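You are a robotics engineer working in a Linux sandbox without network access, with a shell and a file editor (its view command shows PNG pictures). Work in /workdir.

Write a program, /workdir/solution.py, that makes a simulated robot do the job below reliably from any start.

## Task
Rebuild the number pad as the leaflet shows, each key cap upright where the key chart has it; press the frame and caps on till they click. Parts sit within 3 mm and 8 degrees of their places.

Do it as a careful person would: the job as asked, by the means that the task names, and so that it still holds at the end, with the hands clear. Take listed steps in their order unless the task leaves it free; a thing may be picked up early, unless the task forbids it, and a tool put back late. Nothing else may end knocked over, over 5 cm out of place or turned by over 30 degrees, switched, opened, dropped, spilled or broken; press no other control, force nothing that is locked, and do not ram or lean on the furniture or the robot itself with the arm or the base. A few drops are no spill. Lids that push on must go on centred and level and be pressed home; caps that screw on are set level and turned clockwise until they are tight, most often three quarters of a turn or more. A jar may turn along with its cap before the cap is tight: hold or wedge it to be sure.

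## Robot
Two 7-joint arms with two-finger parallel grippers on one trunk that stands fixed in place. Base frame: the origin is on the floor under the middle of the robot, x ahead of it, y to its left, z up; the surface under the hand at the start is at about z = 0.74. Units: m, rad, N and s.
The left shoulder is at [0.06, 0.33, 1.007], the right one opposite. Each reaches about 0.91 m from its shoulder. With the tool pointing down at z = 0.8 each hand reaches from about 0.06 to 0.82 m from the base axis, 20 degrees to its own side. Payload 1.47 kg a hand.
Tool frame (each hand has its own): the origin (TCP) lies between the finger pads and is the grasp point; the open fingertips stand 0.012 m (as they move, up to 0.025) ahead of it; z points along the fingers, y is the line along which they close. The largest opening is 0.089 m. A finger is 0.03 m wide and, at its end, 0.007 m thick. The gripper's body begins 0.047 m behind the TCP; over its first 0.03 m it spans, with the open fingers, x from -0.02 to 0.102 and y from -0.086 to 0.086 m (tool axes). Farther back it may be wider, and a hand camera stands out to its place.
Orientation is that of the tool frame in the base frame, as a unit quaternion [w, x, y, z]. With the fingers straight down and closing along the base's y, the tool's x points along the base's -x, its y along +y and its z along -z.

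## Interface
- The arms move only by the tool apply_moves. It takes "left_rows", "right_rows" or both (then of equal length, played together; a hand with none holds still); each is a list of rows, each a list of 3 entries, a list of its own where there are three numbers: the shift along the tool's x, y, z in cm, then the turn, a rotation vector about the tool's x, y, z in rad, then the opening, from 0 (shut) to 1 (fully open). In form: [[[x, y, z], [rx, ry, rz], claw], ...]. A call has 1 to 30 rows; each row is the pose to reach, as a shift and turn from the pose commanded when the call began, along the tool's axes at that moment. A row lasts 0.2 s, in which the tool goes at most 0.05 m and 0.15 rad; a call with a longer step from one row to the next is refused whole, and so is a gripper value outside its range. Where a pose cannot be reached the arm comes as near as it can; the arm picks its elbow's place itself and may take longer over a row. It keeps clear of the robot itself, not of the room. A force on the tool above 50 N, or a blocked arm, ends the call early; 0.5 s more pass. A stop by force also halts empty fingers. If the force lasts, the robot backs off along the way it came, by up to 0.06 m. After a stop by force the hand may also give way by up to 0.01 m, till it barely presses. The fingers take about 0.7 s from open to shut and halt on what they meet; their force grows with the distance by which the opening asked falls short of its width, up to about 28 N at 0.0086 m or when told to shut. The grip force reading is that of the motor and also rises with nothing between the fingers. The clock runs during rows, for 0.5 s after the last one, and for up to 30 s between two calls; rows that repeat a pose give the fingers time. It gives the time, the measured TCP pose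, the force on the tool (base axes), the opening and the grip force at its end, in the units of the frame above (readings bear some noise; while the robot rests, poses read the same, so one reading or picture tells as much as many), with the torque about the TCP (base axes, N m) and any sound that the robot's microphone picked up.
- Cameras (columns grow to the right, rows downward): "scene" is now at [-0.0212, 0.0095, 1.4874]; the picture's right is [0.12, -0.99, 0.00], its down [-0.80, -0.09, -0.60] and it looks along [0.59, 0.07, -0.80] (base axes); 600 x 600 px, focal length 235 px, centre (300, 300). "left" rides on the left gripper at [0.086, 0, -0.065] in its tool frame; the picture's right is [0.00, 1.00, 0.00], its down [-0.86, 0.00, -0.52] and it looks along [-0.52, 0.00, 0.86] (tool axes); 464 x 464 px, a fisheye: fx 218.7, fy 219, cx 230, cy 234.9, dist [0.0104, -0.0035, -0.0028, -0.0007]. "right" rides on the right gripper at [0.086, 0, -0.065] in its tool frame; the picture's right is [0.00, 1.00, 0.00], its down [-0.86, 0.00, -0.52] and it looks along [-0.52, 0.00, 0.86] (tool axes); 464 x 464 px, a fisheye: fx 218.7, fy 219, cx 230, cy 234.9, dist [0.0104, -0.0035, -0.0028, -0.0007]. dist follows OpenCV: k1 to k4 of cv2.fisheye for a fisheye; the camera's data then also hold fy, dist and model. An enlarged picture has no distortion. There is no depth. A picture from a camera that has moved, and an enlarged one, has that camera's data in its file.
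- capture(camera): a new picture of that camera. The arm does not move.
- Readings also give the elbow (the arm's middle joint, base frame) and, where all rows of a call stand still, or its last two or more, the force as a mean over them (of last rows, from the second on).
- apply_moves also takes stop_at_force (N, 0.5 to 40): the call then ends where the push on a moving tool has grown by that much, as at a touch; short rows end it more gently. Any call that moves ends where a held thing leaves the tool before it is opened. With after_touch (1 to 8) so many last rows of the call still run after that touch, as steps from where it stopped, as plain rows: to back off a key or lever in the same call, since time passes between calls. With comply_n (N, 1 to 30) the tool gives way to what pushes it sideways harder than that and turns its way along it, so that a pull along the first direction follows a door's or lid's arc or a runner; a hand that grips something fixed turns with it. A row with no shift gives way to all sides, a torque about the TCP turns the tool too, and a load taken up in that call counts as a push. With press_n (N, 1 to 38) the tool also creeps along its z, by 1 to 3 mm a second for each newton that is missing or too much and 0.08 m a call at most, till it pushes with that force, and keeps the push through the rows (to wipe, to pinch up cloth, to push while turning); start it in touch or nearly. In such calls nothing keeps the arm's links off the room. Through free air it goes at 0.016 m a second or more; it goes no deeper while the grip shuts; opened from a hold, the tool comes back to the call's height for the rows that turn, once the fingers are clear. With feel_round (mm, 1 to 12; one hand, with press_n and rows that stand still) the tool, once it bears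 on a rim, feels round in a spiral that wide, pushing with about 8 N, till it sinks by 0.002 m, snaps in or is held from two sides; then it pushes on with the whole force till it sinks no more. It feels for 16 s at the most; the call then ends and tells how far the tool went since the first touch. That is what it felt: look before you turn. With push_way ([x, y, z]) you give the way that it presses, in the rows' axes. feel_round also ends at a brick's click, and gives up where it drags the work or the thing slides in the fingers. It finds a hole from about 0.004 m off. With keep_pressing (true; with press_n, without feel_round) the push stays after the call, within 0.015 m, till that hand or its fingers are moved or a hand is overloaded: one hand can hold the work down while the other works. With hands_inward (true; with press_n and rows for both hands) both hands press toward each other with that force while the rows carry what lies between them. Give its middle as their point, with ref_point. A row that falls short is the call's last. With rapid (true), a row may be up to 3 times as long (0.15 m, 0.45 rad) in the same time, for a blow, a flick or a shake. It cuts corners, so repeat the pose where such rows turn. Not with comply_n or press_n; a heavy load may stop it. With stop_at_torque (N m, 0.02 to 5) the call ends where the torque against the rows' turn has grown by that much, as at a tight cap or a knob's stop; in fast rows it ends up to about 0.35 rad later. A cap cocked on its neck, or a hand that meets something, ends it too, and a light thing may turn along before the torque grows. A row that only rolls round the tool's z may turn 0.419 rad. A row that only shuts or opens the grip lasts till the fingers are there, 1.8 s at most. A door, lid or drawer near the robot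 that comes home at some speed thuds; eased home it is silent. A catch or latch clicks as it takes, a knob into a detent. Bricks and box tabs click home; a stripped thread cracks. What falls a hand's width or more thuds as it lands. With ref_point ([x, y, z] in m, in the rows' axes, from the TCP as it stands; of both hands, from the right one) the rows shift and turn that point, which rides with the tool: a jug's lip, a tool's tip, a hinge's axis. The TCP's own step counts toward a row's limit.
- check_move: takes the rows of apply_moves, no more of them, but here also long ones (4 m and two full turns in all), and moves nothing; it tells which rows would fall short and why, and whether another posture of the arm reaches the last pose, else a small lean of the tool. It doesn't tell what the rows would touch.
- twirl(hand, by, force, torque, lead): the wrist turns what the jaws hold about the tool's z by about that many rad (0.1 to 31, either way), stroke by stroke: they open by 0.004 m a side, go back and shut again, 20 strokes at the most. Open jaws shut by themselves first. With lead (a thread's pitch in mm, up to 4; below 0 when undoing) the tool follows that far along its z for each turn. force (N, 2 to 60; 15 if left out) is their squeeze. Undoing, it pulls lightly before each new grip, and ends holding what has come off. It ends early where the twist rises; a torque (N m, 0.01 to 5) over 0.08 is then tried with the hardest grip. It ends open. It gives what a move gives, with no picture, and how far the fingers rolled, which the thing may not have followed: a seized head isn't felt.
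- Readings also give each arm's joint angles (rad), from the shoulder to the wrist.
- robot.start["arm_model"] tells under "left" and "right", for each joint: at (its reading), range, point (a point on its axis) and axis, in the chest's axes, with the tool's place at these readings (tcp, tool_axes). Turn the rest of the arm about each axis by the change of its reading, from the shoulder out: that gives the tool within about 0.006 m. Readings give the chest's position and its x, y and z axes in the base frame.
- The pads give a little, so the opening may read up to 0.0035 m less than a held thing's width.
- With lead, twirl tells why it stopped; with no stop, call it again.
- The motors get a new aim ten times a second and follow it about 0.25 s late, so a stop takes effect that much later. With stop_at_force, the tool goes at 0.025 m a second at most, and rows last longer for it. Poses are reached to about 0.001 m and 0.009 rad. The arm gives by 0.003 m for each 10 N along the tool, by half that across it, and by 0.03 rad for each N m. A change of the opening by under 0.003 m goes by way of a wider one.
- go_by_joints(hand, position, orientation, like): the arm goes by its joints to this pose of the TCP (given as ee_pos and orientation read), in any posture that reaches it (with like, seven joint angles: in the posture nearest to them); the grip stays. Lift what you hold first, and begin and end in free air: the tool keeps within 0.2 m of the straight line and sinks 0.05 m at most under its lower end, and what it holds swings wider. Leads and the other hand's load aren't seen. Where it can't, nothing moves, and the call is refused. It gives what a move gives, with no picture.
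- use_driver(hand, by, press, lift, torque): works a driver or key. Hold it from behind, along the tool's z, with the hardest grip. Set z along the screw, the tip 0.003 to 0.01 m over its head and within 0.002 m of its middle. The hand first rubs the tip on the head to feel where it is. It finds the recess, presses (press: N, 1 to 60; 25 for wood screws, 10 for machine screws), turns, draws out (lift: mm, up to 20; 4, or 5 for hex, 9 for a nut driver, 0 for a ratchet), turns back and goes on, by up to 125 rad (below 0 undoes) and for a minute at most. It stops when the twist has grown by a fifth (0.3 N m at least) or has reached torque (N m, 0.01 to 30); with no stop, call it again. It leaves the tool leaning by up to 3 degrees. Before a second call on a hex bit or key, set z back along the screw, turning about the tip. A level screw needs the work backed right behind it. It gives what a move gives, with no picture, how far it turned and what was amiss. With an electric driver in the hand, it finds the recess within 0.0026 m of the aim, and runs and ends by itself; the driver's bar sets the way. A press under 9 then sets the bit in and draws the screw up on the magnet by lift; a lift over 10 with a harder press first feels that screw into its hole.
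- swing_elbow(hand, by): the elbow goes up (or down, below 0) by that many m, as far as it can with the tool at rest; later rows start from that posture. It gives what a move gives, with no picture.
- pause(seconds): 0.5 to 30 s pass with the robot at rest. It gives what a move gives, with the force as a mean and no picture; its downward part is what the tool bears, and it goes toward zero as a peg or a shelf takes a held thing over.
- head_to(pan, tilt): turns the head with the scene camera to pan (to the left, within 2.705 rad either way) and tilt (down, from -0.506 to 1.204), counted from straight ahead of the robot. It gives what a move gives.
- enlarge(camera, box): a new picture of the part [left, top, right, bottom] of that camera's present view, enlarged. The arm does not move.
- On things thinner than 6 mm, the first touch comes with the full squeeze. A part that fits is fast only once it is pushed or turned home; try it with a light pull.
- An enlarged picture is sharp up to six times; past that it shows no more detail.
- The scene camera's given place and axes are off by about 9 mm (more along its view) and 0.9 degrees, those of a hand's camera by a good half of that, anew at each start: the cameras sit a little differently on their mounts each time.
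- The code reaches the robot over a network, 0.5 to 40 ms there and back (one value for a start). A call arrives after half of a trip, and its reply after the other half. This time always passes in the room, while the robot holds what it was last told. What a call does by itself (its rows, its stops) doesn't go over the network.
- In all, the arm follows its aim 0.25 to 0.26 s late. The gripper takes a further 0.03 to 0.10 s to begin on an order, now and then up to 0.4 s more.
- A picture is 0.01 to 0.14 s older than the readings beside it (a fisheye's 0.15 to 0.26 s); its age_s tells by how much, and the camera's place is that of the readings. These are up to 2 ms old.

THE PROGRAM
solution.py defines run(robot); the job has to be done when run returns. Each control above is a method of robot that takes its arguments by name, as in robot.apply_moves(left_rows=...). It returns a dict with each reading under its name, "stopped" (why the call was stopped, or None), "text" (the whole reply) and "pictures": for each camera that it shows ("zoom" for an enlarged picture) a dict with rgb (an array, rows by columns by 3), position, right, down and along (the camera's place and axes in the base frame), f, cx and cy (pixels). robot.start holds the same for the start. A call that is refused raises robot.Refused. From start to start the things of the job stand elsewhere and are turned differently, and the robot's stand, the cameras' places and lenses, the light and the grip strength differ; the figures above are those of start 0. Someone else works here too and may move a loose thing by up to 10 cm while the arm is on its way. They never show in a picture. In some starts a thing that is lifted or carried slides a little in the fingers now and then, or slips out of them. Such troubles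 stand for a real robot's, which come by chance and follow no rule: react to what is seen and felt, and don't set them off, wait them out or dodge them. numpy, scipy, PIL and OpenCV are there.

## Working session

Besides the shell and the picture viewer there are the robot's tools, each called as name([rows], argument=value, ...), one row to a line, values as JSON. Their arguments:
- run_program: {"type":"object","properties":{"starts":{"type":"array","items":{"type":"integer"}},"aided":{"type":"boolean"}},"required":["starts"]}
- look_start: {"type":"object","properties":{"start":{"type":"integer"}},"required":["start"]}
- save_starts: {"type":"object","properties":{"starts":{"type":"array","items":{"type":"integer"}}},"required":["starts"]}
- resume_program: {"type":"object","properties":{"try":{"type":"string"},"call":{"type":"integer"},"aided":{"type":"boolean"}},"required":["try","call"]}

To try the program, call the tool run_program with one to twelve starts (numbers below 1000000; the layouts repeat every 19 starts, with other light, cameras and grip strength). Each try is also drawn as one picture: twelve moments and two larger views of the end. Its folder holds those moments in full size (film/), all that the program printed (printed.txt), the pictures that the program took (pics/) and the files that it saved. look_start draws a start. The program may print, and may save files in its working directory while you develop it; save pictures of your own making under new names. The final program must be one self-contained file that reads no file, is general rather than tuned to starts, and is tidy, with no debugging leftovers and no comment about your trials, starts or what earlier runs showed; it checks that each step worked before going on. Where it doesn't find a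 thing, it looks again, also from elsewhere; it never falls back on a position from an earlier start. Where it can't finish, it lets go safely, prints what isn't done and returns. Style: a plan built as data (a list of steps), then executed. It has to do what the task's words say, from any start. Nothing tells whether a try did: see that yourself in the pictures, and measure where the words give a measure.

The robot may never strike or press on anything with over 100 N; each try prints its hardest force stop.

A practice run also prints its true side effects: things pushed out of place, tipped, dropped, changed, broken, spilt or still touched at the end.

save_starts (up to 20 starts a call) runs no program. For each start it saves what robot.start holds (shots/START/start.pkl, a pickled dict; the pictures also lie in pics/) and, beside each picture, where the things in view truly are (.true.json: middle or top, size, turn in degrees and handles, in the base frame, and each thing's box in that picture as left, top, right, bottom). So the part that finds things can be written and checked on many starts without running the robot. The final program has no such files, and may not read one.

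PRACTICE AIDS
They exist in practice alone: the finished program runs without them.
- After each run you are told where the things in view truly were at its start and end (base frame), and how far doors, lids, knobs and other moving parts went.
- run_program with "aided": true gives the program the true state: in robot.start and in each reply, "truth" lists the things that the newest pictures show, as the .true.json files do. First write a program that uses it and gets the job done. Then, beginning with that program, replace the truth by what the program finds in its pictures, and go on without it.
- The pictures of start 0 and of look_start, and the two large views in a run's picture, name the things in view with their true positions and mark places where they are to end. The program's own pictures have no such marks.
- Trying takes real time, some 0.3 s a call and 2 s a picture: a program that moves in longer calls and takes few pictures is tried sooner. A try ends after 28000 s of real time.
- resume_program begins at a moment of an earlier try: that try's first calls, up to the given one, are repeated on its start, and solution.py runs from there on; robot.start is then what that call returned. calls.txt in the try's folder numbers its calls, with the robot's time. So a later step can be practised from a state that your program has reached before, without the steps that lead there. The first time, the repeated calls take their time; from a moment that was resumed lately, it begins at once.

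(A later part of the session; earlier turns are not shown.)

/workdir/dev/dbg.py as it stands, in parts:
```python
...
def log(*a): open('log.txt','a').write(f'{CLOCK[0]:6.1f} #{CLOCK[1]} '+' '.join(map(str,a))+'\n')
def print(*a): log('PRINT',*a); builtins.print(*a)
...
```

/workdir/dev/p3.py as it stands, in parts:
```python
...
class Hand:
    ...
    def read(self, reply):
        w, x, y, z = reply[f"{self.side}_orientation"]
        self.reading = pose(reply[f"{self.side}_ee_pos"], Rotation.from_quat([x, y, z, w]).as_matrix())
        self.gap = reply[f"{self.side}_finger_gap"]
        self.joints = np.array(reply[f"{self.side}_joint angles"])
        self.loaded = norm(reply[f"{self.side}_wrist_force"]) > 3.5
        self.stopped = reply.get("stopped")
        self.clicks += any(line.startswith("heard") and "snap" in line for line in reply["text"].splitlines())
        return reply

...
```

run_program(starts=[39,42,45,47,50,48,49,51,52,53,54,56])

```text
start 39: the program ran to its end; ended at 189 s after 155 calls; force stops 0; side effects: none; picture: runs/024_start39/film.png
truly, at the start (base frame, m): keypad case middle [0.475, -0.213, 0.753], turned 104.0 degrees; switch board middle [0.532, 0.151, 0.746], turned -58.0 degrees; top frame middle [0.685, 0.314, 0.752], turned -111.0 degrees; key cap middle [0.516, -0.108, 0.746], turned 9.0 degrees; key cap middle [0.736, -0.274, 0.746], turned 155.0 degrees; key cap middle [0.83, -0.114, 0.746], turned 146.0 degrees; key cap middle [0.571, 0.013, 0.746], turned 174.0 degrees; key cap middle [0.744, -0.08, 0.746], turned 145.0 degrees; key cap middle [0.709, -0.23, 0.746], turned -79.0 degrees; key cap middle [0.733, 0.191, 0.746], turned -144.0 degrees; key cap middle [0.62, -0.171,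 0.746], turned -113.0 degrees; key cap middle [0.73, 0.055, 0.746], turned 144.0 degrees; key cap middle [0.537, -0.022, 0.746], turned 82.0 degrees; key cap middle [0.584, -0.03, 0.746], turned -90.0 degrees; key cap middle [0.644, 0.031, 0.746], turned 74.0 degrees
truly, at the end (base frame, m): keypad case middle [0.475, -0.213, 0.753], turned 104.0 degrees; switch board middle [0.532, 0.151, 0.746], turned -58.0 degrees; top frame middle [0.685, 0.314, 0.752], turned -111.0 degrees; key cap middle [0.516, -0.108, 0.746], turned 9.0 degrees; key cap middle [0.736, -0.274, 0.746], turned 155.0 degrees; key cap middle [0.83, -0.114, 0.746], turned 146.0 degrees; key cap middle [0.571, 0.013, 0.746], turned 174.0 degrees; key cap middle [0.744, -0.08, 0.746], turned 145.0 degrees; key cap middle [0.779, 0.065, 0.746], turned -160.0 degrees; key cap middle [0.709, -0.23, 0.746], turned -79.0 degrees; key cap middle [0.733, 0.191, 0.746], turned -144.0 degrees; key cap middle [0.62, -0.171, 0.746], turned -113.0 degrees; key cap middle [0.73, 0.055, 0.746], turned 144.0 degrees; key cap middle [0.537, -0.022, 0.746], turned 82.0 degrees; key cap middle [0.584, -0.03, 0.746], turned -90.0 degrees; key cap middle [0.644, 0.031, 0.746], turned 74.0 degrees
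Trouble while trying to calibrate the left camera: the left hand has no room to look down from.
Trouble while trying to calibrate the left camera: the left hand has no room to look down from.
Trouble while trying to calibrate the left camera: the left hand has no room to look down from.
Trouble while trying to calibrate the left camera: the left hand has no room to look down from.
Trouble while trying to calibrate the left camera: the left hand has no room to look down from.
Trouble while trying to calibrate the left camera: the left hand has no room to look down from.
Not done: calibrate the left camera; calibrate the right camera; find all parts; measure where the case lies; set the switch board on the case's pegs; press the frame on; press on the cap 7; press on the cap 8; press on the cap 9; press on the cap 4; press on the cap 5; press on the cap 6; press on the cap 1; press on the cap 2; press on the cap 3; press on the cap 0; press on the cap +; press on the cap DEL; press on the cap ENTER; check the finished pad.

start 42: the program ran to its end; ended at 912 s after 765 calls; force stops 0; side effects: none; picture: runs/024_start42/film.png
truly, at the start (base frame, m): keypad case middle [0.596, -0.01, 0.753], turned -90.0 degrees; switch board middle [0.613, 0.088, 0.746], turned -91.0 degrees; top frame middle [0.521, 0.234, 0.752], turned -96.0 degrees; key cap middle [0.738, -0.017, 0.746], turned -55.0 degrees; key cap middle [0.534, -0.152, 0.746], turned -19.0 degrees; key cap middle [0.452, -0.151, 0.746], turned 111.0 degrees; key cap middle [0.675, 0.208, 0.746], turned -76.0 degrees; key cap middle [0.481, -0.248, 0.746], turned 134.0 degrees; key cap middle [0.652, -0.287, 0.746], turned 139.0 degrees; key cap middle [0.569, -0.092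, 0.746], turned -7.0 degrees; key cap middle [0.473, -0.07, 0.746], turned 100.0 degrees; key cap middle [0.45, 0.008, 0.746], turned -163.0 degrees; key cap middle [0.627, -0.136, 0.746], turned 130.0 degrees; key cap middle [0.623, 0.147, 0.746], turned 161.0 degrees; key cap middle [0.565, -0.212, 0.746], turned -25.0 degrees; key cap middle [0.669, -0.115, 0.746], turned -100.0 degrees
truly, at the end (base frame, m): keypad case middle [0.595, -0.009, 0.753], turned -90.0 degrees; switch board middle [0.595, -0.009, 0.763], turned -90.0 degrees; top frame middle [0.595, -0.009, 0.771], turned -90.0 degrees; key cap middle [0.653, 0.011, 0.778], turned -90.0 degrees; key cap middle [0.653, -0.008, 0.778], turned -90.0 degrees; key cap middle [0.653, -0.028, 0.778], turned -90.0 degrees; key cap middle [0.624, 0.011, 0.778], turned -90.0 degrees; key cap middle [0.624, -0.009, 0.778], turned -90.0 degrees; key cap middle [0.624, -0.028, 0.778], turned -90.0 degrees; key cap middle [0.594, 0.011, 0.778], turned -90.0 degrees; key cap middle [0.594, -0.009, 0.778], turned -90.0 degrees; key cap middle [0.594, -0.028, 0.778], turned -89.0 degrees; key cap middle [0.565, 0.011, 0.778], turned -90.0 degrees; key cap middle [0.565, -0.009, 0.778], turned -90.0 degrees; key cap middle [0.565, -0.028, 0.778], turned -90.0 degrees; key cap middle [0.535, -0.009, 0.778], turned -90.0 degrees
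The number pad is rebuilt.

start 45: the program ran to its end; ended at 870 s after 725 calls; force stops 0; side effects: none; picture: runs/024_start45/film.png
truly, at the start (base frame, m): keypad case middle [0.594, -0.023, 0.753], turned -91.0 degrees; switch board middle [0.527, 0.131, 0.746], turned -85.0 degrees; top frame middle [0.608, 0.267, 0.752], turned 65.0 degrees; key cap middle [0.341, -0.094, 0.746], turned 99.0 degrees; key cap middle [0.724, -0.084, 0.746], turned 149.0 degrees; key cap middle [0.441, -0.049, 0.746], turned 4.0 degrees; key cap middle [0.551, -0.312, 0.746], turned 10.0 degrees; key cap middle [0.74, 0.072, 0.746], turned -137.0 degrees; key cap middle [0.435, -0.239, 0.746], turned -37.0 degrees; key cap middle [0.379, -0.051, 0.746], turned 137.0 degrees; key cap middle [0.565, -0.102, 0.746], turned 24.0 degrees; key cap middle [0.472, -0.127, 0.746], turned -53.0 degrees; key cap middle [0.581, -0.142, 0.746], turned 122.0 degrees; key cap middle [0.65, -0.155, 0.746], turned 154.0 degrees; key cap middle [0.454, -0.291, 0.746], turned -10.0 degrees; key cap middle [0.632, -0.206, 0.746], turned -167.0 degrees
truly, at the end (base frame, m): keypad case middle [0.595, -0.022, 0.753], turned -91.0 degrees; switch board middle [0.595, -0.022, 0.763], turned -91.0 degrees; top frame middle [0.595, -0.022, 0.771], turned -91.0 degrees; key cap middle [0.654, -0.004, 0.778], turned -90.0 degrees; key cap middle [0.653, -0.023, 0.778], turned -90.0 degrees; key cap middle [0.653, -0.043, 0.778], turned -90.0 degrees; key cap middle [0.624, -0.003, 0.778], turned -92.0 degrees; key cap middle [0.624, -0.023, 0.778], turned -91.0 degrees; key cap middle [0.624, -0.042, 0.778], turned -91.0 degrees; key cap middle [0.595, -0.003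, 0.778], turned -91.0 degrees; key cap middle [0.594, -0.022, 0.778], turned -90.0 degrees; key cap middle [0.594, -0.042, 0.778], turned -93.0 degrees; key cap middle [0.565, -0.002, 0.778], turned -91.0 degrees; key cap middle [0.565, -0.022, 0.778], turned -89.0 degrees; key cap middle [0.565, -0.041, 0.779], turned -90.0 degrees; key cap middle [0.535, -0.022, 0.778], turned -91.0 degrees
The number pad is rebuilt.

start 47: the program ran to its end; ended at 776 s after 675 calls; force stops 0; side effects: none; picture: runs/024_start47/film.png
truly, at the start (base frame, m): keypad case middle [0.43, -0.013, 0.753], turned -94.0 degrees; switch board middle [0.601, 0.112, 0.746], turned -93.0 degrees; top frame middle [0.581, 0.254, 0.752], turned 69.0 degrees; key cap middle [0.62, -0.064, 0.746], turned 24.0 degrees; key cap middle [0.64, -0.017, 0.746], turned -111.0 degrees; key cap middle [0.589, -0.159, 0.746], turned -17.0 degrees; key cap middle [0.711, 0.075, 0.746], turned 142.0 degrees; key cap middle [0.685, -0.021, 0.746], turned -114.0 degrees; key cap middle [0.577, -0.016, 0.746], turned 166.0 degrees; key cap middle [0.592, -0.351, 0.746], turned -130.0 degrees; key cap middle [0.398, -0.118, 0.746], turned 123.0 degrees; key cap middle [0.625, -0.102, 0.746], turned 3.0 degrees; key cap middle [0.657, -0.164, 0.746], turned 14.0 degrees; key cap middle [0.438, -0.262, 0.746], turned -3.0 degrees; key cap middle [0.554, -0.189, 0.746], turned 94.0 degrees; key cap middle [0.473, -0.152, 0.746], turned 166.0 degrees
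truly, at the end (base frame, m): keypad case middle [0.433, -0.013, 0.753], turned -95.0 degrees; switch board middle [0.433, -0.013, 0.763], turned -95.0 degrees; top frame middle [0.433, -0.013, 0.771], turned -95.0 degrees; key cap middle [0.493, 0.001, 0.778], turned -95.0 degrees; key cap middle [0.491, -0.018, 0.778], turned -94.0 degrees; key cap middle [0.489, -0.037, 0.778], turned -94.0 degrees; key cap middle [0.463, 0.004, 0.778], turned -95.0 degrees; key cap middle [0.462, -0.016, 0.778], turned -93.0 degrees; key cap middle [0.46, -0.035, 0.778], turned -95.0 degrees; key cap middle [0.434, 0.006, 0.778], turned -94.0 degrees; key cap middle [0.432, -0.013, 0.778], turned -93.0 degrees; key cap middle [0.431, -0.033, 0.778], turned -95.0 degrees; key cap middle [0.404, 0.009, 0.779], turned -99.0 degrees; key cap middle [0.403, -0.011, 0.778], turned -95.0 degrees; key cap middle [0.401, -0.03, 0.778], turned -95.0 degrees; key cap middle [0.373, -0.008, 0.778], turned -94.0 degrees
The number pad is rebuilt.

start 50: the program ran to its end; ended at 1067 s after 893 calls; force stops 0; side effects: none; picture: runs/024_start50/film.png
truly, at the start (base frame, m): keypad case middle [0.701, 0.028, 0.753], turned -88.0 degrees; switch board middle [0.698, 0.164, 0.746], turned -94.0 degrees; top frame middle [0.67, 0.307, 0.752], turned 97.0 degrees; key cap middle [0.802, 0.102, 0.746], turned 78.0 degrees; key cap middle [0.754, -0.244, 0.746], turned 9.0 degrees; key cap middle [0.574, 0.212, 0.746], turned 170.0 degrees; key cap middle [0.737, -0.131, 0.746], turned 41.0 degrees; key cap middle [0.636, -0.092, 0.746], turned 16.0 degrees; key cap middle [0.549, 0.078, 0.746], turned 131.0 degrees; key cap middle [0.712, -0.299, 0.746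], turned 129.0 degrees; key cap middle [0.778, -0.195, 0.746], turned 154.0 degrees; key cap middle [0.437, -0.083, 0.746], turned 171.0 degrees; key cap middle [0.517, 0.013, 0.746], turned -34.0 degrees; key cap middle [0.551, -0.106, 0.746], turned 131.0 degrees; key cap middle [0.763, -0.047, 0.746], turned 154.0 degrees; key cap middle [0.61, -0.23, 0.746], turned 90.0 degrees
truly, at the end (base frame, m): keypad case middle [0.632, 0.05, 0.753], turned -87.0 degrees; switch board middle [0.632, 0.05, 0.763], turned -87.0 degrees; top frame middle [0.632, 0.05, 0.771], turned -87.0 degrees; key cap middle [0.689, 0.072, 0.778], turned -87.0 degrees; key cap middle [0.69, 0.052, 0.778], turned -87.0 degrees; key cap middle [0.691, 0.033, 0.778], turned -87.0 degrees; key cap middle [0.66, 0.07, 0.778], turned -88.0 degrees; key cap middle [0.661, 0.051, 0.778], turned -87.0 degrees; key cap middle [0.661, 0.032, 0.778], turned -89.0 degrees; key cap middle [0.63, 0.069, 0.778], turned -87.0 degrees; key cap middle [0.631, 0.05, 0.778], turned -87.0 degrees; key cap middle [0.632, 0.03, 0.778], turned -87.0 degrees; key cap middle [0.601, 0.068, 0.778], turned -87.0 degrees; key cap middle [0.602, 0.048, 0.778], turned -87.0 degrees; key cap middle [0.603, 0.029, 0.778], turned -87.0 degrees; key cap middle [0.572, 0.047, 0.778], turned -87.0 degrees
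Trouble while trying to set the switch board on the case's pegs: 0 is not where it was.
The number pad is rebuilt.

start 48: the program ran to its end; ended at 826 s after 707 calls; force stops 0; side effects: none; picture: runs/024_start48/film.png
truly, at the start (base frame, m): keypad case middle [0.438, 0.081, 0.753], turned -28.0 degrees; switch board middle [0.627, 0.189, 0.746], turned -79.0 degrees; top frame middle [0.649, 0.315, 0.752], turned 98.0 degrees; key cap middle [0.752, -0.121, 0.746], turned 134.0 degrees; key cap middle [0.622, -0.117, 0.746], turned -125.0 degrees; key cap middle [0.629, 0.07, 0.746], turned -74.0 degrees; key cap middle [0.51, -0.202, 0.746], turned -145.0 degrees; key cap middle [0.609, -0.173, 0.746], turned 61.0 degrees; key cap middle [0.704, -0.12, 0.746], turned -1.0 degrees; key cap middle [0.612, -0.05, 0.746], turned -131.0 degrees; key cap middle [0.715, 0.037, 0.746], turned 146.0 degrees; key cap middle [0.685, -0.029, 0.746], turned 156.0 degrees; key cap middle [0.584, -0.096, 0.746], turned 0.0 degrees; key cap middle [0.401, -0.102, 0.746], turned -126.0 degrees; key cap middle [0.558, 0.029, 0.746], turned 127.0 degrees; key cap middle [0.752, -0.227, 0.746], turned 44.0 degrees
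truly, at the end (base frame, m): keypad case middle [0.438, 0.086, 0.753], turned -27.0 degrees; switch board middle [0.438, 0.086, 0.763], turned -27.0 degrees; top frame middle [0.438, 0.086, 0.771], turned -27.0 degrees; key cap middle [0.447, 0.146, 0.778], turned -26.0 degrees; key cap middle [0.464, 0.137, 0.778], turned -27.0 degrees; key cap middle [0.482, 0.129, 0.778], turned -25.0 degrees; key cap middle [0.434, 0.12, 0.778], turned -25.0 degrees; key cap middle [0.451, 0.111, 0.778], turned -28.0 degrees; key cap middle [0.468, 0.102, 0.778], turned -26.0 degrees; key cap middle [0.42, 0.094, 0.778], turned -27.0 degrees; key cap middle [0.437, 0.085, 0.778], turned -27.0 degrees; key cap middle [0.455, 0.076, 0.778], turned -28.0 degrees; key cap middle [0.407, 0.068, 0.778], turned -27.0 degrees; key cap middle [0.424, 0.059, 0.778], turned -30.0 degrees; key cap middle [0.441, 0.05, 0.779], turned -27.0 degrees; key cap middle [0.41, 0.033, 0.778], turned -27.0 degrees
The number pad is rebuilt.

start 49: the program ran to its end; ended at 1067 s after 884 calls; force stops 0; side effects: none; picture: runs/024_start49/film.png
truly, at the start (base frame, m): keypad case middle [0.568, 0.045, 0.753], turned 86.0 degrees; switch board middle [0.578, 0.187, 0.746], turned -86.0 degrees; top frame middle [0.579, 0.302, 0.752], turned -82.0 degrees; key cap middle [0.705, -0.088, 0.746], turned 31.0 degrees; key cap middle [0.617, -0.158, 0.746], turned 30.0 degrees; key cap middle [0.729, 0.125, 0.746], turned 173.0 degrees; key cap middle [0.639, -0.243, 0.746], turned -160.0 degrees; key cap middle [0.418, 0.057, 0.746], turned -106.0 degrees; key cap middle [0.657, -0.052, 0.746], turned -66.0 degrees; key cap middle [0.363, -0.1, 0.746], turned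 -31.0 degrees; key cap middle [0.606, -0.101, 0.746], turned 127.0 degrees; key cap middle [0.548, -0.048, 0.746], turned -153.0 degrees; key cap middle [0.405, -0.115, 0.746], turned -4.0 degrees; key cap middle [0.726, -0.002, 0.746], turned -88.0 degrees; key cap middle [0.371, 0.01, 0.746], turned -117.0 degrees; key cap middle [0.54, -0.185, 0.746], turned -38.0 degrees
truly, at the end (base frame, m): keypad case middle [0.542, 0.045, 0.753], turned 90.0 degrees; switch board middle [0.542, 0.045, 0.763], turned 90.0 degrees; top frame middle [0.542, 0.045, 0.771], turned 90.0 degrees; key cap middle [0.484, 0.025, 0.778], turned 92.0 degrees; key cap middle [0.484, 0.045, 0.778], turned 91.0 degrees; key cap middle [0.484, 0.064, 0.778], turned 90.0 degrees; key cap middle [0.514, 0.025, 0.778], turned 90.0 degrees; key cap middle [0.514, 0.045, 0.778], turned 86.0 degrees; key cap middle [0.514, 0.064, 0.778], turned 90.0 degrees; key cap middle [0.543, 0.026, 0.778], turned 90.0 degrees; key cap middle [0.543, 0.045, 0.778], turned 93.0 degrees; key cap middle [0.543, 0.065, 0.778], turned 90.0 degrees; key cap middle [0.573, 0.025, 0.779], turned 90.0 degrees; key cap middle [0.573, 0.045, 0.778], turned 90.0 degrees; key cap middle [0.573, 0.065, 0.778], turned 90.0 degrees; key cap middle [0.602, 0.045, 0.778], turned 89.0 degrees
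Trouble while trying to press on the cap 4: 4 does not go onto its seat.
Trouble while trying to press on the cap 4: the right arm stopped (right hand): the held thing left the tool; the commanded pose is now the measured one.
The number pad is rebuilt.

start 51: the program ran to its end; ended at 815 s after 694 calls; force stops 0; side effects: none; picture: runs/024_start51/film.png
truly, at the start (base frame, m): keypad case middle [0.625, 0.056, 0.753], turned -91.0 degrees; switch board middle [0.614, 0.166, 0.746], turned -88.0 degrees; top frame middle [0.516, 0.28, 0.752], turned -82.0 degrees; key cap middle [0.58, -0.106, 0.746], turned -75.0 degrees; key cap middle [0.411, 0.045, 0.746], turned 22.0 degrees; key cap middle [0.637, -0.039, 0.746], turned -21.0 degrees; key cap middle [0.381, -0.07, 0.746], turned -63.0 degrees; key cap middle [0.563, -0.148, 0.746], turned 158.0 degrees; key cap middle [0.604, -0.256, 0.746], turned 132.0 degrees; key cap middle [0.419, -0.171, 0.746], turned -30.0 degrees; key cap middle [0.69, -0.224, 0.746], turned 103.0 degrees; key cap middle [0.632, -0.168, 0.746], turned -122.0 degrees; key cap middle [0.433, 0.123, 0.746], turned -89.0 degrees; key cap middle [0.68, -0.023, 0.746], turned 41.0 degrees; key cap middle [0.481, -0.148, 0.746], turned -115.0 degrees; key cap middle [0.575, -0.032, 0.746], turned 53.0 degrees
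truly, at the end (base frame, m): keypad case middle [0.625, 0.056, 0.753], turned -91.0 degrees; switch board middle [0.625, 0.056, 0.763], turned -91.0 degrees; top frame middle [0.625, 0.056, 0.771], turned -91.0 degrees; key cap middle [0.684, 0.075, 0.778], turned -91.0 degrees; key cap middle [0.683, 0.055, 0.778], turned -91.0 degrees; key cap middle [0.683, 0.036, 0.778], turned -91.0 degrees; key cap middle [0.654, 0.075, 0.778], turned -90.0 degrees; key cap middle [0.654, 0.055, 0.778], turned -91.0 degrees; key cap middle [0.653, 0.036, 0.778], turned -91.0 degrees; key cap middle [0.625, 0.075, 0.778], turned -90.0 degrees; key cap middle [0.624, 0.056, 0.778], turned -91.0 degrees; key cap middle [0.624, 0.036, 0.778], turned -90.0 degrees; key cap middle [0.595, 0.076, 0.778], turned -91.0 degrees; key cap middle [0.595, 0.056, 0.778], turned -90.0 degrees; key cap middle [0.594, 0.037, 0.778], turned -91.0 degrees; key cap middle [0.565, 0.057, 0.778], turned -91.0 degrees
The number pad is rebuilt.

start 52: the program ran to its end; ended at 759 s after 660 calls; force stops 0; side effects: none; picture: runs/024_start52/film.png
truly, at the start (base frame, m): keypad case middle [0.407, 0.066, 0.753], turned 160.0 degrees; switch board middle [0.607, 0.176, 0.746], turned -77.0 degrees; top frame middle [0.545, 0.323, 0.752], turned -99.0 degrees; key cap middle [0.605, -0.062, 0.746], turned -87.0 degrees; key cap middle [0.418, -0.152, 0.746], turned 167.0 degrees; key cap middle [0.542, -0.131, 0.746], turned -32.0 degrees; key cap middle [0.55, -0.274, 0.746], turned -40.0 degrees; key cap middle [0.612, 0.075, 0.746], turned -70.0 degrees; key cap middle [0.454, -0.092, 0.746], turned -66.0 degrees; key cap middle [0.726, -0.082, 0.746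], turned 87.0 degrees; key cap middle [0.688, -0.242, 0.746], turned -147.0 degrees; key cap middle [0.626, 0.003, 0.746], turned 6.0 degrees; key cap middle [0.511, -0.089, 0.746], turned 154.0 degrees; key cap middle [0.671, -0.02, 0.746], turned -31.0 degrees; key cap middle [0.404, -0.244, 0.746], turned -135.0 degrees; key cap middle [0.628, -0.292, 0.746], turned 72.0 degrees
truly, at the end (base frame, m): keypad case middle [0.407, 0.066, 0.753], turned 160.0 degrees; switch board middle [0.407, 0.065, 0.763], turned 160.0 degrees; top frame middle [0.407, 0.066, 0.771], turned 160.0 degrees; key cap middle [0.406, 0.004, 0.778], turned 160.0 degrees; key cap middle [0.387, 0.011, 0.778], turned 160.0 degrees; key cap middle [0.369, 0.017, 0.778], turned 160.0 degrees; key cap middle [0.416, 0.032, 0.778], turned 161.0 degrees; key cap middle [0.397, 0.038, 0.778], turned 160.0 degrees; key cap middle [0.417, -0.021, 0.778], turned -129.0 degrees; key cap middle [0.726, -0.082, 0.746], turned 87.0 degrees; key cap middle [0.688, -0.242, 0.746], turned -147.0 degrees; key cap middle [0.626, 0.003, 0.746], turned 6.0 degrees; key cap middle [0.511, -0.089, 0.746], turned 154.0 degrees; key cap middle [0.671, -0.02, 0.746], turned -31.0 degrees; key cap middle [0.404, -0.244, 0.746], turned -135.0 degrees; key cap middle [0.628, -0.292, 0.746], turned 72.0 degrees
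Trouble while trying to press on the cap 6: the left arm stopped (left hand): the held thing left the tool; the commanded pose is now the measured one.
Trouble while trying to press on the cap 6: nothing is seen of 6.
Trouble while trying to press on the cap 6: nothing is seen of 6.
Trouble while trying to press on the cap 6: nothing is seen of 6.
Trouble while trying to press on the cap 6: nothing is seen of 6.
Trouble while trying to press on the cap 6: nothing is seen of 6.
Not done: press on the cap 6; press on the cap 1; press on the cap 2; press on the cap 3; press on the cap 0; press on the cap +; press on the cap DEL; press on the cap ENTER; check the finished pad.

start 53: the program ran to its end; ended at 811 s after 705 calls; force stops 0; side effects: none; picture: runs/024_start53/film.png
truly, at the start (base frame, m): keypad case middle [0.602, -0.025, 0.753], turned 88.0 degrees; switch board middle [0.596, 0.111, 0.746], turned -89.0 degrees; top frame middle [0.547, 0.29, 0.752], turned -55.0 degrees; key cap middle [0.406, -0.184, 0.746], turned 145.0 degrees; key cap middle [0.556, -0.102, 0.746], turned -57.0 degrees; key cap middle [0.705, 0.061, 0.746], turned 101.0 degrees; key cap middle [0.437, -0.02, 0.746], turned 63.0 degrees; key cap middle [0.453, -0.193, 0.746], turned 117.0 degrees; key cap middle [0.69, -0.242, 0.746], turned -137.0 degrees; key cap middle [0.602, -0.221, 0.746], turned 150.0 degrees; key cap middle [0.69, 0.248, 0.746], turned -22.0 degrees; key cap middle [0.561, -0.154, 0.746], turned -125.0 degrees; key cap middle [0.41, 0.047, 0.746], turned 146.0 degrees; key cap middle [0.467, -0.085, 0.746], turned -41.0 degrees; key cap middle [0.364, -0.097, 0.746], turned 159.0 degrees; key cap middle [0.639, -0.147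, 0.746], turned -106.0 degrees
truly, at the end (base frame, m): keypad case middle [0.577, -0.028, 0.753], turned 91.0 degrees; switch board middle [0.577, -0.028, 0.763], turned 91.0 degrees; top frame middle [0.577, -0.028, 0.771], turned 91.0 degrees; key cap middle [0.519, -0.048, 0.778], turned 92.0 degrees; key cap middle [0.519, -0.029, 0.778], turned 90.0 degrees; key cap middle [0.519, -0.009, 0.778], turned 90.0 degrees; key cap middle [0.549, -0.048, 0.778], turned 91.0 degrees; key cap middle [0.548, -0.028, 0.778], turned 92.0 degrees; key cap middle [0.548, -0.009, 0.778], turned 91.0 degrees; key cap middle [0.578, -0.047, 0.778], turned 90.0 degrees; key cap middle [0.578, -0.028, 0.778], turned 93.0 degrees; key cap middle [0.578, -0.008, 0.778], turned 91.0 degrees; key cap middle [0.608, -0.047, 0.779], turned 91.0 degrees; key cap middle [0.607, -0.028, 0.778], turned 90.0 degrees; key cap middle [0.607, -0.008, 0.778], turned 91.0 degrees; key cap middle [0.637, -0.027, 0.778], turned 91.0 degrees
The number pad is rebuilt.

start 54: the program ran to its end; ended at 829 s after 695 calls; force stops 0; side effects: none; picture: runs/024_start54/film.png
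truly, at the start (base frame, m): keypad case middle [0.583, 0.052, 0.753], turned -98.0 degrees; switch board middle [0.612, 0.194, 0.746], turned -84.0 degrees; top frame middle [0.439, 0.317, 0.752], turned 77.0 degrees; key cap middle [0.662, -0.202, 0.746], turned -140.0 degrees; key cap middle [0.587, -0.187, 0.746], turned -140.0 degrees; key cap middle [0.63, -0.142, 0.746], turned -136.0 degrees; key cap middle [0.485, -0.122, 0.746], turned 81.0 degrees; key cap middle [0.581, -0.032, 0.746], turned -60.0 degrees; key cap middle [0.632, -0.093, 0.746], turned 139.0 degrees; key cap middle [0.729, -0.044, 0.746], turned -159.0 degrees; key cap middle [0.712, -0.091, 0.746], turned -163.0 degrees; key cap middle [0.672, -0.148, 0.746], turned 115.0 degrees; key cap middle [0.389, -0.143, 0.746], turned 98.0 degrees; key cap middle [0.453, 0.035, 0.746], turned 172.0 degrees; key cap middle [0.518, -0.057, 0.746], turned -39.0 degrees; key cap middle [0.651, -0.304, 0.746], turned -78.0 degrees
truly, at the end (base frame, m): keypad case middle [0.584, 0.053, 0.753], turned -98.0 degrees; switch board middle [0.584, 0.053, 0.763], turned -98.0 degrees; top frame middle [0.584, 0.053, 0.771], turned -98.0 degrees; key cap middle [0.645, 0.064, 0.778], turned -97.0 degrees; key cap middle [0.642, 0.045, 0.778], turned -98.0 degrees; key cap middle [0.639, 0.026, 0.778], turned -97.0 degrees; key cap middle [0.615, 0.068, 0.778], turned -98.0 degrees; key cap middle [0.613, 0.049, 0.779], turned -94.0 degrees; key cap middle [0.61, 0.03, 0.778], turned -95.0 degrees; key cap middle [0.586, 0.072, 0.778], turned -97.0 degrees; key cap middle [0.583, 0.053, 0.778], turned -98.0 degrees; key cap middle [0.581, 0.034, 0.778], turned -97.0 degrees; key cap middle [0.557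, 0.076, 0.778], turned -96.0 degrees; key cap middle [0.554, 0.057, 0.778], turned -97.0 degrees; key cap middle [0.552, 0.038, 0.779], turned -98.0 degrees; key cap middle [0.525, 0.061, 0.778], turned -97.0 degrees
The number pad is rebuilt.

start 56: the program ran to its end; ended at 923 s after 811 calls; force stops 0; side effects: none; picture: runs/024_start56/film.png
truly, at the start (base frame, m): keypad case middle [0.425, 0.132, 0.753], turned -163.0 degrees; switch board middle [0.611, 0.122, 0.746], turned -99.0 degrees; top frame middle [0.483, 0.32, 0.752], turned 81.0 degrees; key cap middle [0.458, -0.17, 0.746], turned 15.0 degrees; key cap middle [0.547, -0.031, 0.746], turned -7.0 degrees; key cap middle [0.546, -0.218, 0.746], turned -145.0 degrees; key cap middle [0.609, -0.013, 0.746], turned -102.0 degrees; key cap middle [0.537, 0.05, 0.746], turned -158.0 degrees; key cap middle [0.743, 0.112, 0.746], turned 6.0 degrees; key cap middle [0.657, -0.075, 0.746], turned 97.0 degrees; key cap middle [0.572, -0.126, 0.746], turned -1.0 degrees; key cap middle [0.645, -0.118, 0.746], turned 73.0 degrees; key cap middle [0.696, -0.263, 0.746], turned -50.0 degrees; key cap middle [0.673, 0.232, 0.746], turned -153.0 degrees; key cap middle [0.679, -0.01, 0.746], turned -115.0 degrees; key cap middle [0.605, -0.161, 0.746], turned 88.0 degrees
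truly, at the end (base frame, m): keypad case middle [0.423, 0.121, 0.753], turned -163.0 degrees; switch board middle [0.423, 0.12, 0.763], turned -163.0 degrees; top frame middle [0.423, 0.121, 0.771], turned -163.0 degrees; key cap middle [0.459, 0.071, 0.778], turned -162.0 degrees; key cap middle [0.44, 0.065, 0.778], turned -162.0 degrees; key cap middle [0.421, 0.059, 0.778], turned -163.0 degrees; key cap middle [0.45, 0.099, 0.778], turned -163.0 degrees; key cap middle [0.431, 0.093, 0.778], turned -163.0 degrees; key cap middle [0.413, 0.087, 0.778], turned -163.0 degrees; key cap middle [0.441, 0.127, 0.778], turned -163.0 degrees; key cap middle [0.423, 0.121, 0.778], turned -160.0 degrees; key cap middle [0.404, 0.115, 0.779], turned -163.0 degrees; key cap middle [0.432, 0.155, 0.779], turned -162.0 degrees; key cap middle [0.414, 0.149, 0.778], turned -163.0 degrees; key cap middle [0.395, 0.144, 0.778], turned -163.0 degrees; key cap middle [0.405, 0.178, 0.778], turned -163.0 degrees
Trouble while trying to press on the cap 7: 7 is not where it was.
The number pad is rebuilt.
```

```bash
cd /workdir && for s in 42 45 47 48 49 50 51 52 53 54 56; do echo "$s: presses $(grep -c pressed runs/024_start$s/log.txt) felt $(grep -B1 -A1 'felt round' runs/024_start$s/log.txt | grep -o 'inserted.*\|felt round' | tr '\n' ' ') notHome $(grep -c 'home .* False' runs/024_start$s/log.txt)"; done; grep -v "rec \[\|STOP" runs/024_start49/log.txt | sed -n '/PICK 4/,/PICK 5/p' | cut -c1-150
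```

```text
42: presses 11 felt felt round inserted board [-0.2 -1.5  0.2  0.2  0.2  0.2]  notHome 0
45: presses 9 felt  notHome 0
47: presses 6 felt felt round inserted board [-0.5 -1.4 -0.3  0.4 -0.  -0.1]  notHome 0
48: presses 7 felt  notHome 1
49: presses 4 felt felt round felt round felt round  notHome 7
50: presses 7 felt felt round inserted board [-0.4 -0.8  0.   0.5 -0.1  0.1]  notHome 0
51: presses 9 felt  notHome 0
52: presses 4 felt  notHome 0
53: presses 3 felt  notHome 8
54: presses 7 felt felt round inserted board [-0.2 -1.7 -0.1 -0.  -0.1 -0.1]  notHome 0
56: presses 7 felt felt round inserted board [ 0.3 -0.8  0.4  0.1 -1.  -0.1]  notHome 3
 428.6 #346 PICK 4 right cost 0.8 rank 0.0 final [ 639.3 -241.8]
 444.0 #358     align off [-0.4  0.1 -0.9]
 449.2 #362   picked True gap 17.8
 456.6 #367   grip share 0.98 [ 5.1 -0.8 -2.3  0.5 -0.6  0.3] gap 15.7
 458.8 #370   pad share 0.98 [-0.1  0.1  0.  -0.   0.  -0.1] grain 0.38
 460.4 #372     align off [-0.5  0.1  0.6]
 466.2 #377   grip share 1.00 [ 5.  -0.6 -2.5  1.  -1.8  0.6] gap 15.7
 468.4 #380   pad share 0.97 [ 0.3  0.2  0.  -0.   0.   0. ] grain 0.38
 479.5 #385   felt round
 480.6 #386     apply_moves   ['heard: pop']
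 481.7 #388   grip share 1.00 [ 5.2 -0.4 -2.6  1.6 -2.9  0.8] gap 15.7
 483.6 #391   pad share 0.95 [ 0.1  0.3 -0.  -0.   0.   0.1] grain 0.38
 494.6 #396   felt round
 495.8 #397     apply_moves   ['heard: pop']
 496.8 #399   grip share 1.00 [ 5.4 -0.3 -2.6  1.9 -3.4  0.8] gap 15.7
 498.8 #402   pad share 0.96 [ 0.1 -0.3 -0.  -0.  -0.  -0. ] grain 0.38
 510.0 #407   felt round
 511.1 #408     apply_moves   ['heard: pop']
 511.1 #408 PRINT Trouble while trying to press on the cap 4: 4 does not go onto its seat.
 511.1 #408 RECOVER
 513.9 #411   set down [ 640. -240.]
 519.9 #414 PRINT Trouble while trying to press on the cap 4: the right arm stopped (right hand): the held thing left the tool; the commanded pose is 
 519.9 #414 RECOVER
 570.3 #453 PICK 4 right cost 1.2 rank 0.0 final [ 619.5 -189.1]
 583.4 #463     align off [ 0.  -0.4  0.8]
 588.4 #467   picked True gap 17.4
 594.3 #471   grip share 0.96 [-0.7  0.1  0.   0.1 -0.8  0.2] gap 17.4
 596.7 #474   pad share 0.98 [ 0.1  0.1 -0.  -0.  -0.   0. ] grain 0.38
 601.9 #477   inserted 4 [-0.7  0.9  2.7 -0.1  0.  -0. ]
 607.9 #484   home 4 True ('1.00', array([ 0.2, -0.1,  0. , -0. ,  0. , -1.2]))
 607.9 #484 PICK 5 right cost 2.3 rank 0.0 final [418.4  57.8]
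```

```bash
cd /workdir && for s in 48 56; do echo == $s; grep "pad share\|PICK\|rec \['case" runs/024_start$s/log.txt | awk '{print}' | grep -v "^.*pad share.*\[ *-\?0\.[0-9]* *-\?0\." | cut -c1-130 | head -40; done
```

```text
== 48
  14.3 #9     rec ['case'] [438.4  85.1] ('case', 1.86, array([-1.1, -1.2,  2. ,  0.2, -0. , -1.5])) grain 0.80
 126.0 #95     rec ['case'] [442.   83.1] ('case', 1.86, array([-1.8, -3.5,  0. ,  0. ,  0. , -1.2])) grain 0.81
 170.6 #127     rec ['case'] [438.9  80.8] ('case', 1.67, array([-0.4, -0.2,  0. , -0. ,  0. , -0. ])) grain 0.58
 170.6 #127 PICK board left cost 0.7 rank 0.0 final [627.2 189. ]
 200.6 #153     rec ['case'] [438.4  80.8] ('case', 1.66, array([-0.2, -0. ,  0. , -0. , -0. ,  0. ])) grain 0.64
 200.6 #154 PICK frame left cost 1.3 rank 0.0 final [649.  315.2]
 223.2 #174   pad share 0.98 [ 0.3  1.   0.   0.  -0.  -0.1] grain 0.45
 237.9 #185     rec ['case'] [438.9  81.7] ('case', 1.8, array([-0.5, -0.3, -0. , -0. , -0. ,  0.1])) grain 0.67
 237.9 #186 PICK 7 right cost 3.0 rank 1.2 stage [ 752.4 -120.6]
 265.1 #208 PICK 7 right cost 1.4 rank 0.0 final [ 710. -170.]
 307.0 #244 PICK 8 right cost 1.8 rank 0.0 final [ 621.8 -117. ]
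 347.3 #281 PICK 9 left cost 0.9 rank 0.0 final [629.2  69.5]
 396.3 #324 PICK 4 right cost 0.7 rank 0.0 final [ 510.1 -202.1]
 445.9 #368 PICK 5 right cost 0.4 rank 0.0 final [ 609.6 -172.4]
 480.6 #398 PICK 6 right cost 1.4 rank 0.0 final [ 704.  -120.2]
 523.7 #437 PICK 1 right cost 0.6 rank 0.0 final [612.4 -49.5]
 562.5 #472 PICK 2 left cost 2.1 rank 1.2 stage [715.7  37. ]
 592.4 #496 PICK 2 left cost 1.8 rank 0.2 final [710.  50.]
 628.0 #526     rec ['case'] [438.6  81.5] ('case', 1.79, array([-2.5,  3. , -0. , -0. ,  0. ,  1. ])) grain 0.67
 628.0 #527 PICK 3 right cost 1.6 rank 0.0 final [685.8 -28.7]
 667.8 #559 PICK 0 right cost 0.2 rank 0.0 final [584.5 -95.3]
 705.5 #594 PICK + right cost 0.2 rank 0.0 final [ 402.3 -101.4]
 739.0 #625 PICK DEL right cost 0.3 rank 0.0 final [558.4  29. ]
 768.5 #651 PICK ENTER right cost 2.0 rank 0.2 final [ 752.4 -227. ]
 818.5 #691     rec ['case'] [438.1  85.6] ('case', 1.78, array([-0.1, -0.1, -0. , -0. , -0. ,  0. ])) grain 0.67
== 56
  14.0 #9     rec ['case'] [427.1 135.1] ('case', 1.87, array([-2.1,  1.5,  9.1, -0. ,  0.4, -0.6])) grain 0.75
 123.6 #94     rec ['case'] [428.7 132.3] ('case', 1.85, array([ 3.9, -0.6,  0. ,  0. , -0. , -0.5])) grain 0.75
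 174.2 #130     rec ['case'] [424.8 131.7] ('case', 1.81, array([-0.2,  0.2,  0. , -0. , -0. , -0. ])) grain 0.62
 174.2 #130 PICK board left cost 0.3 rank 0.0 final [610.5 121.8]
 206.6 #161     rec ['case'] [425.1 131.5] ('case', 1.79, array([ 0.2, -0.3, -0. ,  0. ,  0. , -0.1])) grain 0.68
 206.6 #162 PICK frame left cost 0.7 rank 0.0 final [483.3 320.5]
 227.0 #181   pad share 0.95 [0.  1.1 0.  0.  0.  0.1] grain 0.45
 242.1 #191     rec ['case'] [425.1 130.7] ('case', 1.78, array([-0.3, -1. ,  0. ,  0. ,  0. , -0. ])) grain 0.71
 242.1 #192 PICK 7 left cost 0.3 rank 0.0 final [ 458.  -170.2]
 259.9 #208 PICK 7 left cost 0.3 rank 0.0 final [ 458.3 -170.3]
 275.5 #221     rec ['case'] [424.6 130. ] ('case', 1.81, array([-0.5, -1.8,  0. ,  0. , -0. , -0.6])) grain 0.82
 319.4 #252     rec ['case'] [424.5 131.9] ('case', 1.78, array([-0.4,  0.2,  0. ,  0. ,  0. , -0. ])) grain 0.71
 319.4 #252 PICK 7 left cost 0.5 rank 0.0 final [513.9 -99. ]
 358.8 #288 PICK 8 left cost 0.5 rank 0.0 final [546.4 -30.8]
 399.3 #326 PICK 9 right cost 0.8 rank 0.0 final [ 545.6 -217.4]
 444.3 #368 PICK 4 right cost 0.5 rank 0.0 final [608.1 -12.8]
 482.2 #402     rec ['case'] [425.1 132.1] ('case', 1.79, array([ 0.8,  1.8,  0. , -0. ,  0. , -0.4])) grain 0.71
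 482.2 #403 PICK 5 left cost 1.1 rank 0.0 final [537.   50.4]
 519.9 #440 PICK 6 left cost 2.9 rank 1.6 stage [742.2 112.1]
 545.2 #459 PICK 6 left cost 1.3 rank 0.0 final [710. 110.]
 584.1 #496 PICK 1 right cost 1.5 rank 0.0 final [656.6 -74.1]
 627.9 #536 PICK 2 right cost 2.9 rank 0.0 final [ 571.4 -126.2]
 662.3 #567 PICK 3 right cost 1.2 rank 0.0 final [ 644.8 -118.1]
 703.7 #605     rec ['case'] [424.9 129.3] ('case', 1.78, array([ 3.9,  2.8, -0. ,  0. , -0. ,  1.3])) grain 0.71
 703.7 #606 PICK 0 right cost 1.0 rank 0.0 final [ 695.3 -263. ]
 752.7 #651     rec ['case'] [422.1 125.4] ('case', 1.77, array([-0.5,  4.2,  0. , -0. ,  0. , -1.4])) grain 0.72
 752.7 #652 PICK + left cost 0.2 rank 0.0 final [672.8 231.7]
 783.1 #680 PICK DEL left cost 1.4 rank 1.2 stage [678.3  -9.3]
 808.4 #699 PICK DEL left cost 1.3 rank 0.0 final [670. -10.]
 827.2 #716   pad share 0.92 [ 0.9  1.1 -0.  -0.   0.   0.6] grain 0.38
 838.5 #727 PICK ENTER right cost 0.6 rank 0.0 final [ 605.2 -160.7]
 865.5 #750 PICK ENTER left cost 1.7 rank 0.0 final [ 580. -140.]
 916.9 #795     rec ['case'] [423.  120.5] ('case', 1.78, array([ 0. , -0.1, -0. , -0. ,  0. ,  0.1])) grain 0.72
```

```bash
cd /workdir && cat > dev/tr.py <<'EOF'
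"""tr.py RUN FIRST LAST: condensed trace"""
import sys,re
run,a,b=sys.argv[1],int(sys.argv[2]),int(sys.argv[3]); side='left'
logs={}
for l in open(f'/workdir/runs/{run}/log.txt'):
    m=re.match(r'\s*\S+ #(\d+) (.*)',l)
    if m and 'STOP' not in l: logs.setdefault(int(m[1]),[]).append(m[2].strip()[:140])
for l in open(f'/workdir/runs/{run}/trace.txt'):
    n=int(l.split()[0][1:]); args=l.split(' -> ')[0]
    side='right' if 'right' in args else 'left' if 'left' in args else side
    if a<=n<=b:
        f=dict(x.split(': ',1) for x in l.split(' -> ')[1].strip().split(' | ') if ': ' in x)
        if 'enlarge' not in args and 'pause' not in args or 'heard' in f:
            print(re.sub(r"'|_rows|apply_moves|left|right|_at_force|position: ",'',args)[:90],side[0],f.get(side+'_ee_pos'),'F',f.get(side+'_wrist_force'),'g',f.get(side+'_finger_gap'),f.get('heard',''),*[k[:17]+v[:22] for k,v in f.items() if k.startswith('stopped')])
        for x in logs.get(n,[]): print('      >',x)
EOF
python3 dev/tr.py 024_start48 505 526; python3 dev/tr.py 024_start56 583 605;  python3 dev/tr.py 024_start56 632 651
```

```text
#506  {: (3, [0.02, -0.12, -3.45], [0.003, -0.003, 0.002], 0.0)} l [0.7033, 0.0543, 0.8027] F [0.0, 0.0, -0.5] g 0.0174 
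      > picked True gap 17.4
#507 go_by_joints {hand: , position: [0.573634062615145, 0.06575952361243259, 0.8180833353 l [0.5728, 0.0654, 0.8187] F [-0.5, -0.1, 0.1] g 0.0174 
#508 go_by_joints {hand: , position: [0.44405312101103195, 0.07728666376185754, 0.83350021 l [0.4435, 0.0777, 0.8341] F [-0.7, 0.3, 0.8] g 0.0174 
      > grip share 0.96 [ 0.6 -0.1 -1.2 -0.  -0.5  0. ] gap 17.2
#511  {: (3, [-0.04, -0.01, 1.48], [0.001, -0.008, 0.0], 0.0), stop: 4} l [0.4439, 0.0785, 0.8189] F [0.8, -0.2, -0.9] g 0.0172 
      > pad share 0.90 [ 0.2  0.1 -0.  -0.  -0.   0. ] grain 0.37
#514  {: (1, [0.04, 0.03, 0.41], [0.002, 0.0, -0.003], 0.0)} l [0.4442, 0.0774, 0.8156] F [-0.4, -0.3, 0.1] g 0.0174 
      > align off [ 0.2 -0.1  0.9]
#515  {: (15, [0.01, 0.0, 2.21], [-0.002, -0.001, 0.002], 0.0), stop: 9} l [0.4437, 0.0776, 0.7997] F [-0.3, -0.9, 0.9] g 0.0172 snap stopped in row 15the force on the tool 
      > inserted 2 [-0.1  0.1  0.1  0.4  0.1  0.1]
#517  {: (1, [-0.0, 0.0, 0.0], [-0.0, 0.0, 0.0], 0.251)} l [0.4429, 0.0766, 0.7998] F [-0.6, -3.3, -0.3] g 0.022 
#519  {: (3, [0.0, 0.0, -2.0], [-0.0, 0.0, 0.0], 0.251)} l [0.4435, 0.0778, 0.82] F [0.9, 0.0, -0.1] g 0.0224 
#520  {: (1, [0.0, 0.0, -1.0], [-0.0, 0.0, 0.0], 0.251)} l [0.4432, 0.0768, 0.8293] F [-0.4, 0.4, 0.0] g 0.0224 
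#521 go_by_joints {hand: , position: [0.44331931682873704, 0.07706859421474063, 0.87059999 l [0.4428, 0.0776, 0.8708] F [-0.2, 0.5, -0.1] g 0.0224 
      > rec ['7', '8'] [438.1  80.6] ('2', 1.14, array([-2.3,  3. , -0. , -0. ,  0. ,  1.4])) grain 0.11
      > home 2 False ('1.00', array([ 0.3,  0.5, -0. , -0. , -0. ,  1.1]))
#524 go_by_joints {hand: , position: [0.40096157851655273, 0.10617659655426746, 0.89060004 l [0.3999, 0.1065, 0.8913] F [-0.2, -0.7, 0.1] g 0.0224 
      > rec ['case'] [438.6  81.5] ('case', 1.79, array([-2.5,  3. , -0. , -0. ,  0. ,  1. ])) grain 0.67
#583 go_by_joints {hand: , position: [0.40100523044570463, 0.12356612614062011, 0.83340015 r [0.4013, 0.1243, 0.8333] F [0.0, 0.3, 0.6] g 0.0176 
      > grip share 0.92 [-1.6  0.1 -0.2  0.2 -0.4  0.2] gap 17.6
#586  {: (4, [0.18, 0.01, 1.58], [-0.004, -0.007, 0.003], 0.0), stop: 4} r [0.3998, 0.1236, 0.8181] F [0.7, 0.6, 0.7] g 0.0176 
      > pad share 0.96 [ 0.1  0.4 -0.  -0.  -0.   0. ] grain 0.36
#589  {: (1, [0.04, -0.06, 0.42], [0.0, 0.002, 0.0], 0.0)} r [0.3998, 0.1225, 0.8132] F [-0.4, 0.2, -0.4] g 0.0176 
#590  {: (15, [0.04, 0.0, 2.14], [0.0, 0.002, 0.001], 0.0), stop: 9} r [0.3996, 0.1232, 0.7983] F [-0.2, 0.6, 1.5] g 0.0176 snap stopped in row 15the force on the tool 
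      > inserted 3 [-0.2 -0.3  0.  -0.   0.2 -0. ]
#592  {: (1, [-0.0, -0.0, 0.0], [0.0, 0.0, 0.0], 0.256)} r [0.3987, 0.1247, 0.7987] F [0.6, 4.5, -0.9] g 0.0221 
#594  {: (3, [0.0, 0.0, -2.0], [0.0, 0.0, -0.0], 0.256)} r [0.3985, 0.1231, 0.8188] F [0.1, -0.2, 0.4] g 0.023 pop
      > apply_moves   ['heard: pop']
#595  {: (1, [0.0, -0.0, -1.0], [0.0, 0.0, 0.0], 0.256)} r [0.3978, 0.1224, 0.8288] F [0.1, -0.7, -0.4] g 0.023 
#596 go_by_joints {hand: , position: [0.3983741920041032, 0.12274235698867077, 0.870499999 r [0.3979, 0.1225, 0.8707] F [-0.5, -0.5, -0.7] g 0.023 
      > rec ['7', '8'] [405.9 124.5] ('3', 1.12, array([ 3.2,  3.8,  0. , -0. ,  0. , -2.2])) grain 0.12
      > home 3 False ('0.99', array([-0. , -0.2,  0. , -0. ,  0. , -1.9]))
#599 go_by_joints {hand: , position: [0.36861700361741795, 0.02442621137647283, 0.95306692 r [0.3684, 0.0243, 0.953] F [-0.4, -0.2, 0.1] g 0.023 
#600 go_by_joints {hand: , position: [0.339075287957493, -0.07362935822224581, 1.035628663 r [0.3392, -0.0734, 1.0354] F [-0.1, -0.1, -0.3] g 0.023 
#601 go_by_joints {hand: , position: [0.3095958912322828, -0.17173745658555709, 1.11804672 r [0.3096, -0.1721, 1.1186] F [0.2, 0.0, 0.1] g 0.023 
#602 go_by_joints {hand: , position: [0.28, -0.27, 1.2005]} r [0.2802, -0.2693, 1.2001] F [-0.1, -0.4, 0.2] g 0.023 
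#603 go_by_joints {hand: , position: [0.3854756885882205, 0.1509450184866316, 0.8907000411 l [0.3851, 0.1506, 0.8905] F [-1.1, 0.2, -0.6] g 0.0001 
      > rec ['case'] [424.9 129.3] ('case', 1.78, array([ 3.9,  2.8, -0. ,  0. , -0. ,  1.3])) grain 0.71
#632  {: (1, [0.04, 0.04, 0.38], [-0.001, -0.002, -0.001], 0.0)} r [0.4343, 0.162, 0.8148] F [-0.5, 0.2, 0.0] g 0.0178 
#633  {: (1, [-0.05, 0.03, 0.06], [-0.001, 0.003, 0.0], 0.0)} r [0.4328, 0.1608, 0.8138] F [-0.6, 0.3, 0.0] g 0.0178 
#634  {: (1, [0.04, -0.01, 0.01], [-0.001, 0.003, -0.001], 0.0)} r [0.4339, 0.1609, 0.8136] F [-0.6, 0.8, -0.5] g 0.0178 
#635  {: (15, [0.01, -0.02, 2.16], [-0.001, -0.002, 0.0], 0.0), stop: 9} r [0.4334, 0.1618, 0.7984] F [-0.6, 0.9, 0.4] g 0.0178 snap stopped in row 15the force on the tool 
      > inserted 0 [-0.1 -0.5 -0.3  0.3  0.1  0. ]
#637  {: (1, [-0.0, -0.0, 0.0], [0.0, 0.0, 0.0], 0.258)} r [0.4322, 0.1634, 0.7986] F [-0.5, 3.0, 0.3] g 0.0225 
#639  {: (3, [-0.0, 0.0, -2.0], [0.0, 0.0, 0.0], 0.258)} r [0.4342, 0.1616, 0.8187] F [-0.7, 0.1, 0.0] g 0.0227 pop
      > apply_moves   ['heard: pop']
#640  {: (1, [0.0, 0.0, -1.0], [0.0, 0.0, 0.0], 0.258)} r [0.434, 0.1616, 0.8288] F [-0.1, 0.3, -0.4] g 0.0227 
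#641 go_by_joints {hand: , position: [0.43379658603076904, 0.16193853096359515, 0.87049999 r [0.4341, 0.1622, 0.8711] F [-0.1, -0.2, 0.2] g 0.0227 
      > rec ['7', '8'] [431.3 160.6] ('0', 1.15, array([-0.5,  4.7,  0. , -0. , -0. ,  0.3])) grain 0.12
      > home 0 False ('1.00', array([-0.1, -0.1,  0. , -0. , -0. ,  0.3]))
#644 go_by_joints {hand: , position: [0.40336847540361737, 0.07562873206386103, 0.93667592 r [0.4028, 0.0758, 0.937] F [0.3, 0.1, 0.1] g 0.0227 
#645 go_by_joints {hand: , position: [0.37252722911912595, -0.010777313867202348, 1.002632 r [0.3717, -0.0114, 1.0028] F [0.1, -0.7, 1.2] g 0.0227 
#646 go_by_joints {hand: , position: [0.3417426720455914, -0.09710103979766888, 1.06848491 r [0.342, -0.0977, 1.0688] F [0.3, -0.7, 0.3] g 0.0227 
#647 go_by_joints {hand: , position: [0.3108960988083267, -0.18348110432659, 1.13456823413 r [0.311, -0.1836, 1.1349] F [-1.3, 0.3, 1.1] g 0.0227 
#648 go_by_joints {hand: , position: [0.28, -0.27, 1.2005]} r [0.2806, -0.2698, 1.2005] F [-0.2, 0.0, 0.7] g 0.0227 
#649 go_by_joints {hand: , position: [0.3829364820601002, 0.1474983482144407, 0.8906997905 l [0.3826, 0.1475, 0.8903] F [-0.1, -0.1, -0.5] g 0.0001 
      > rec ['case'] [422.1 125.4] ('case', 1.77, array([-0.5,  4.2,  0. , -0. ,  0. , -1.4])) grain 0.72
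```

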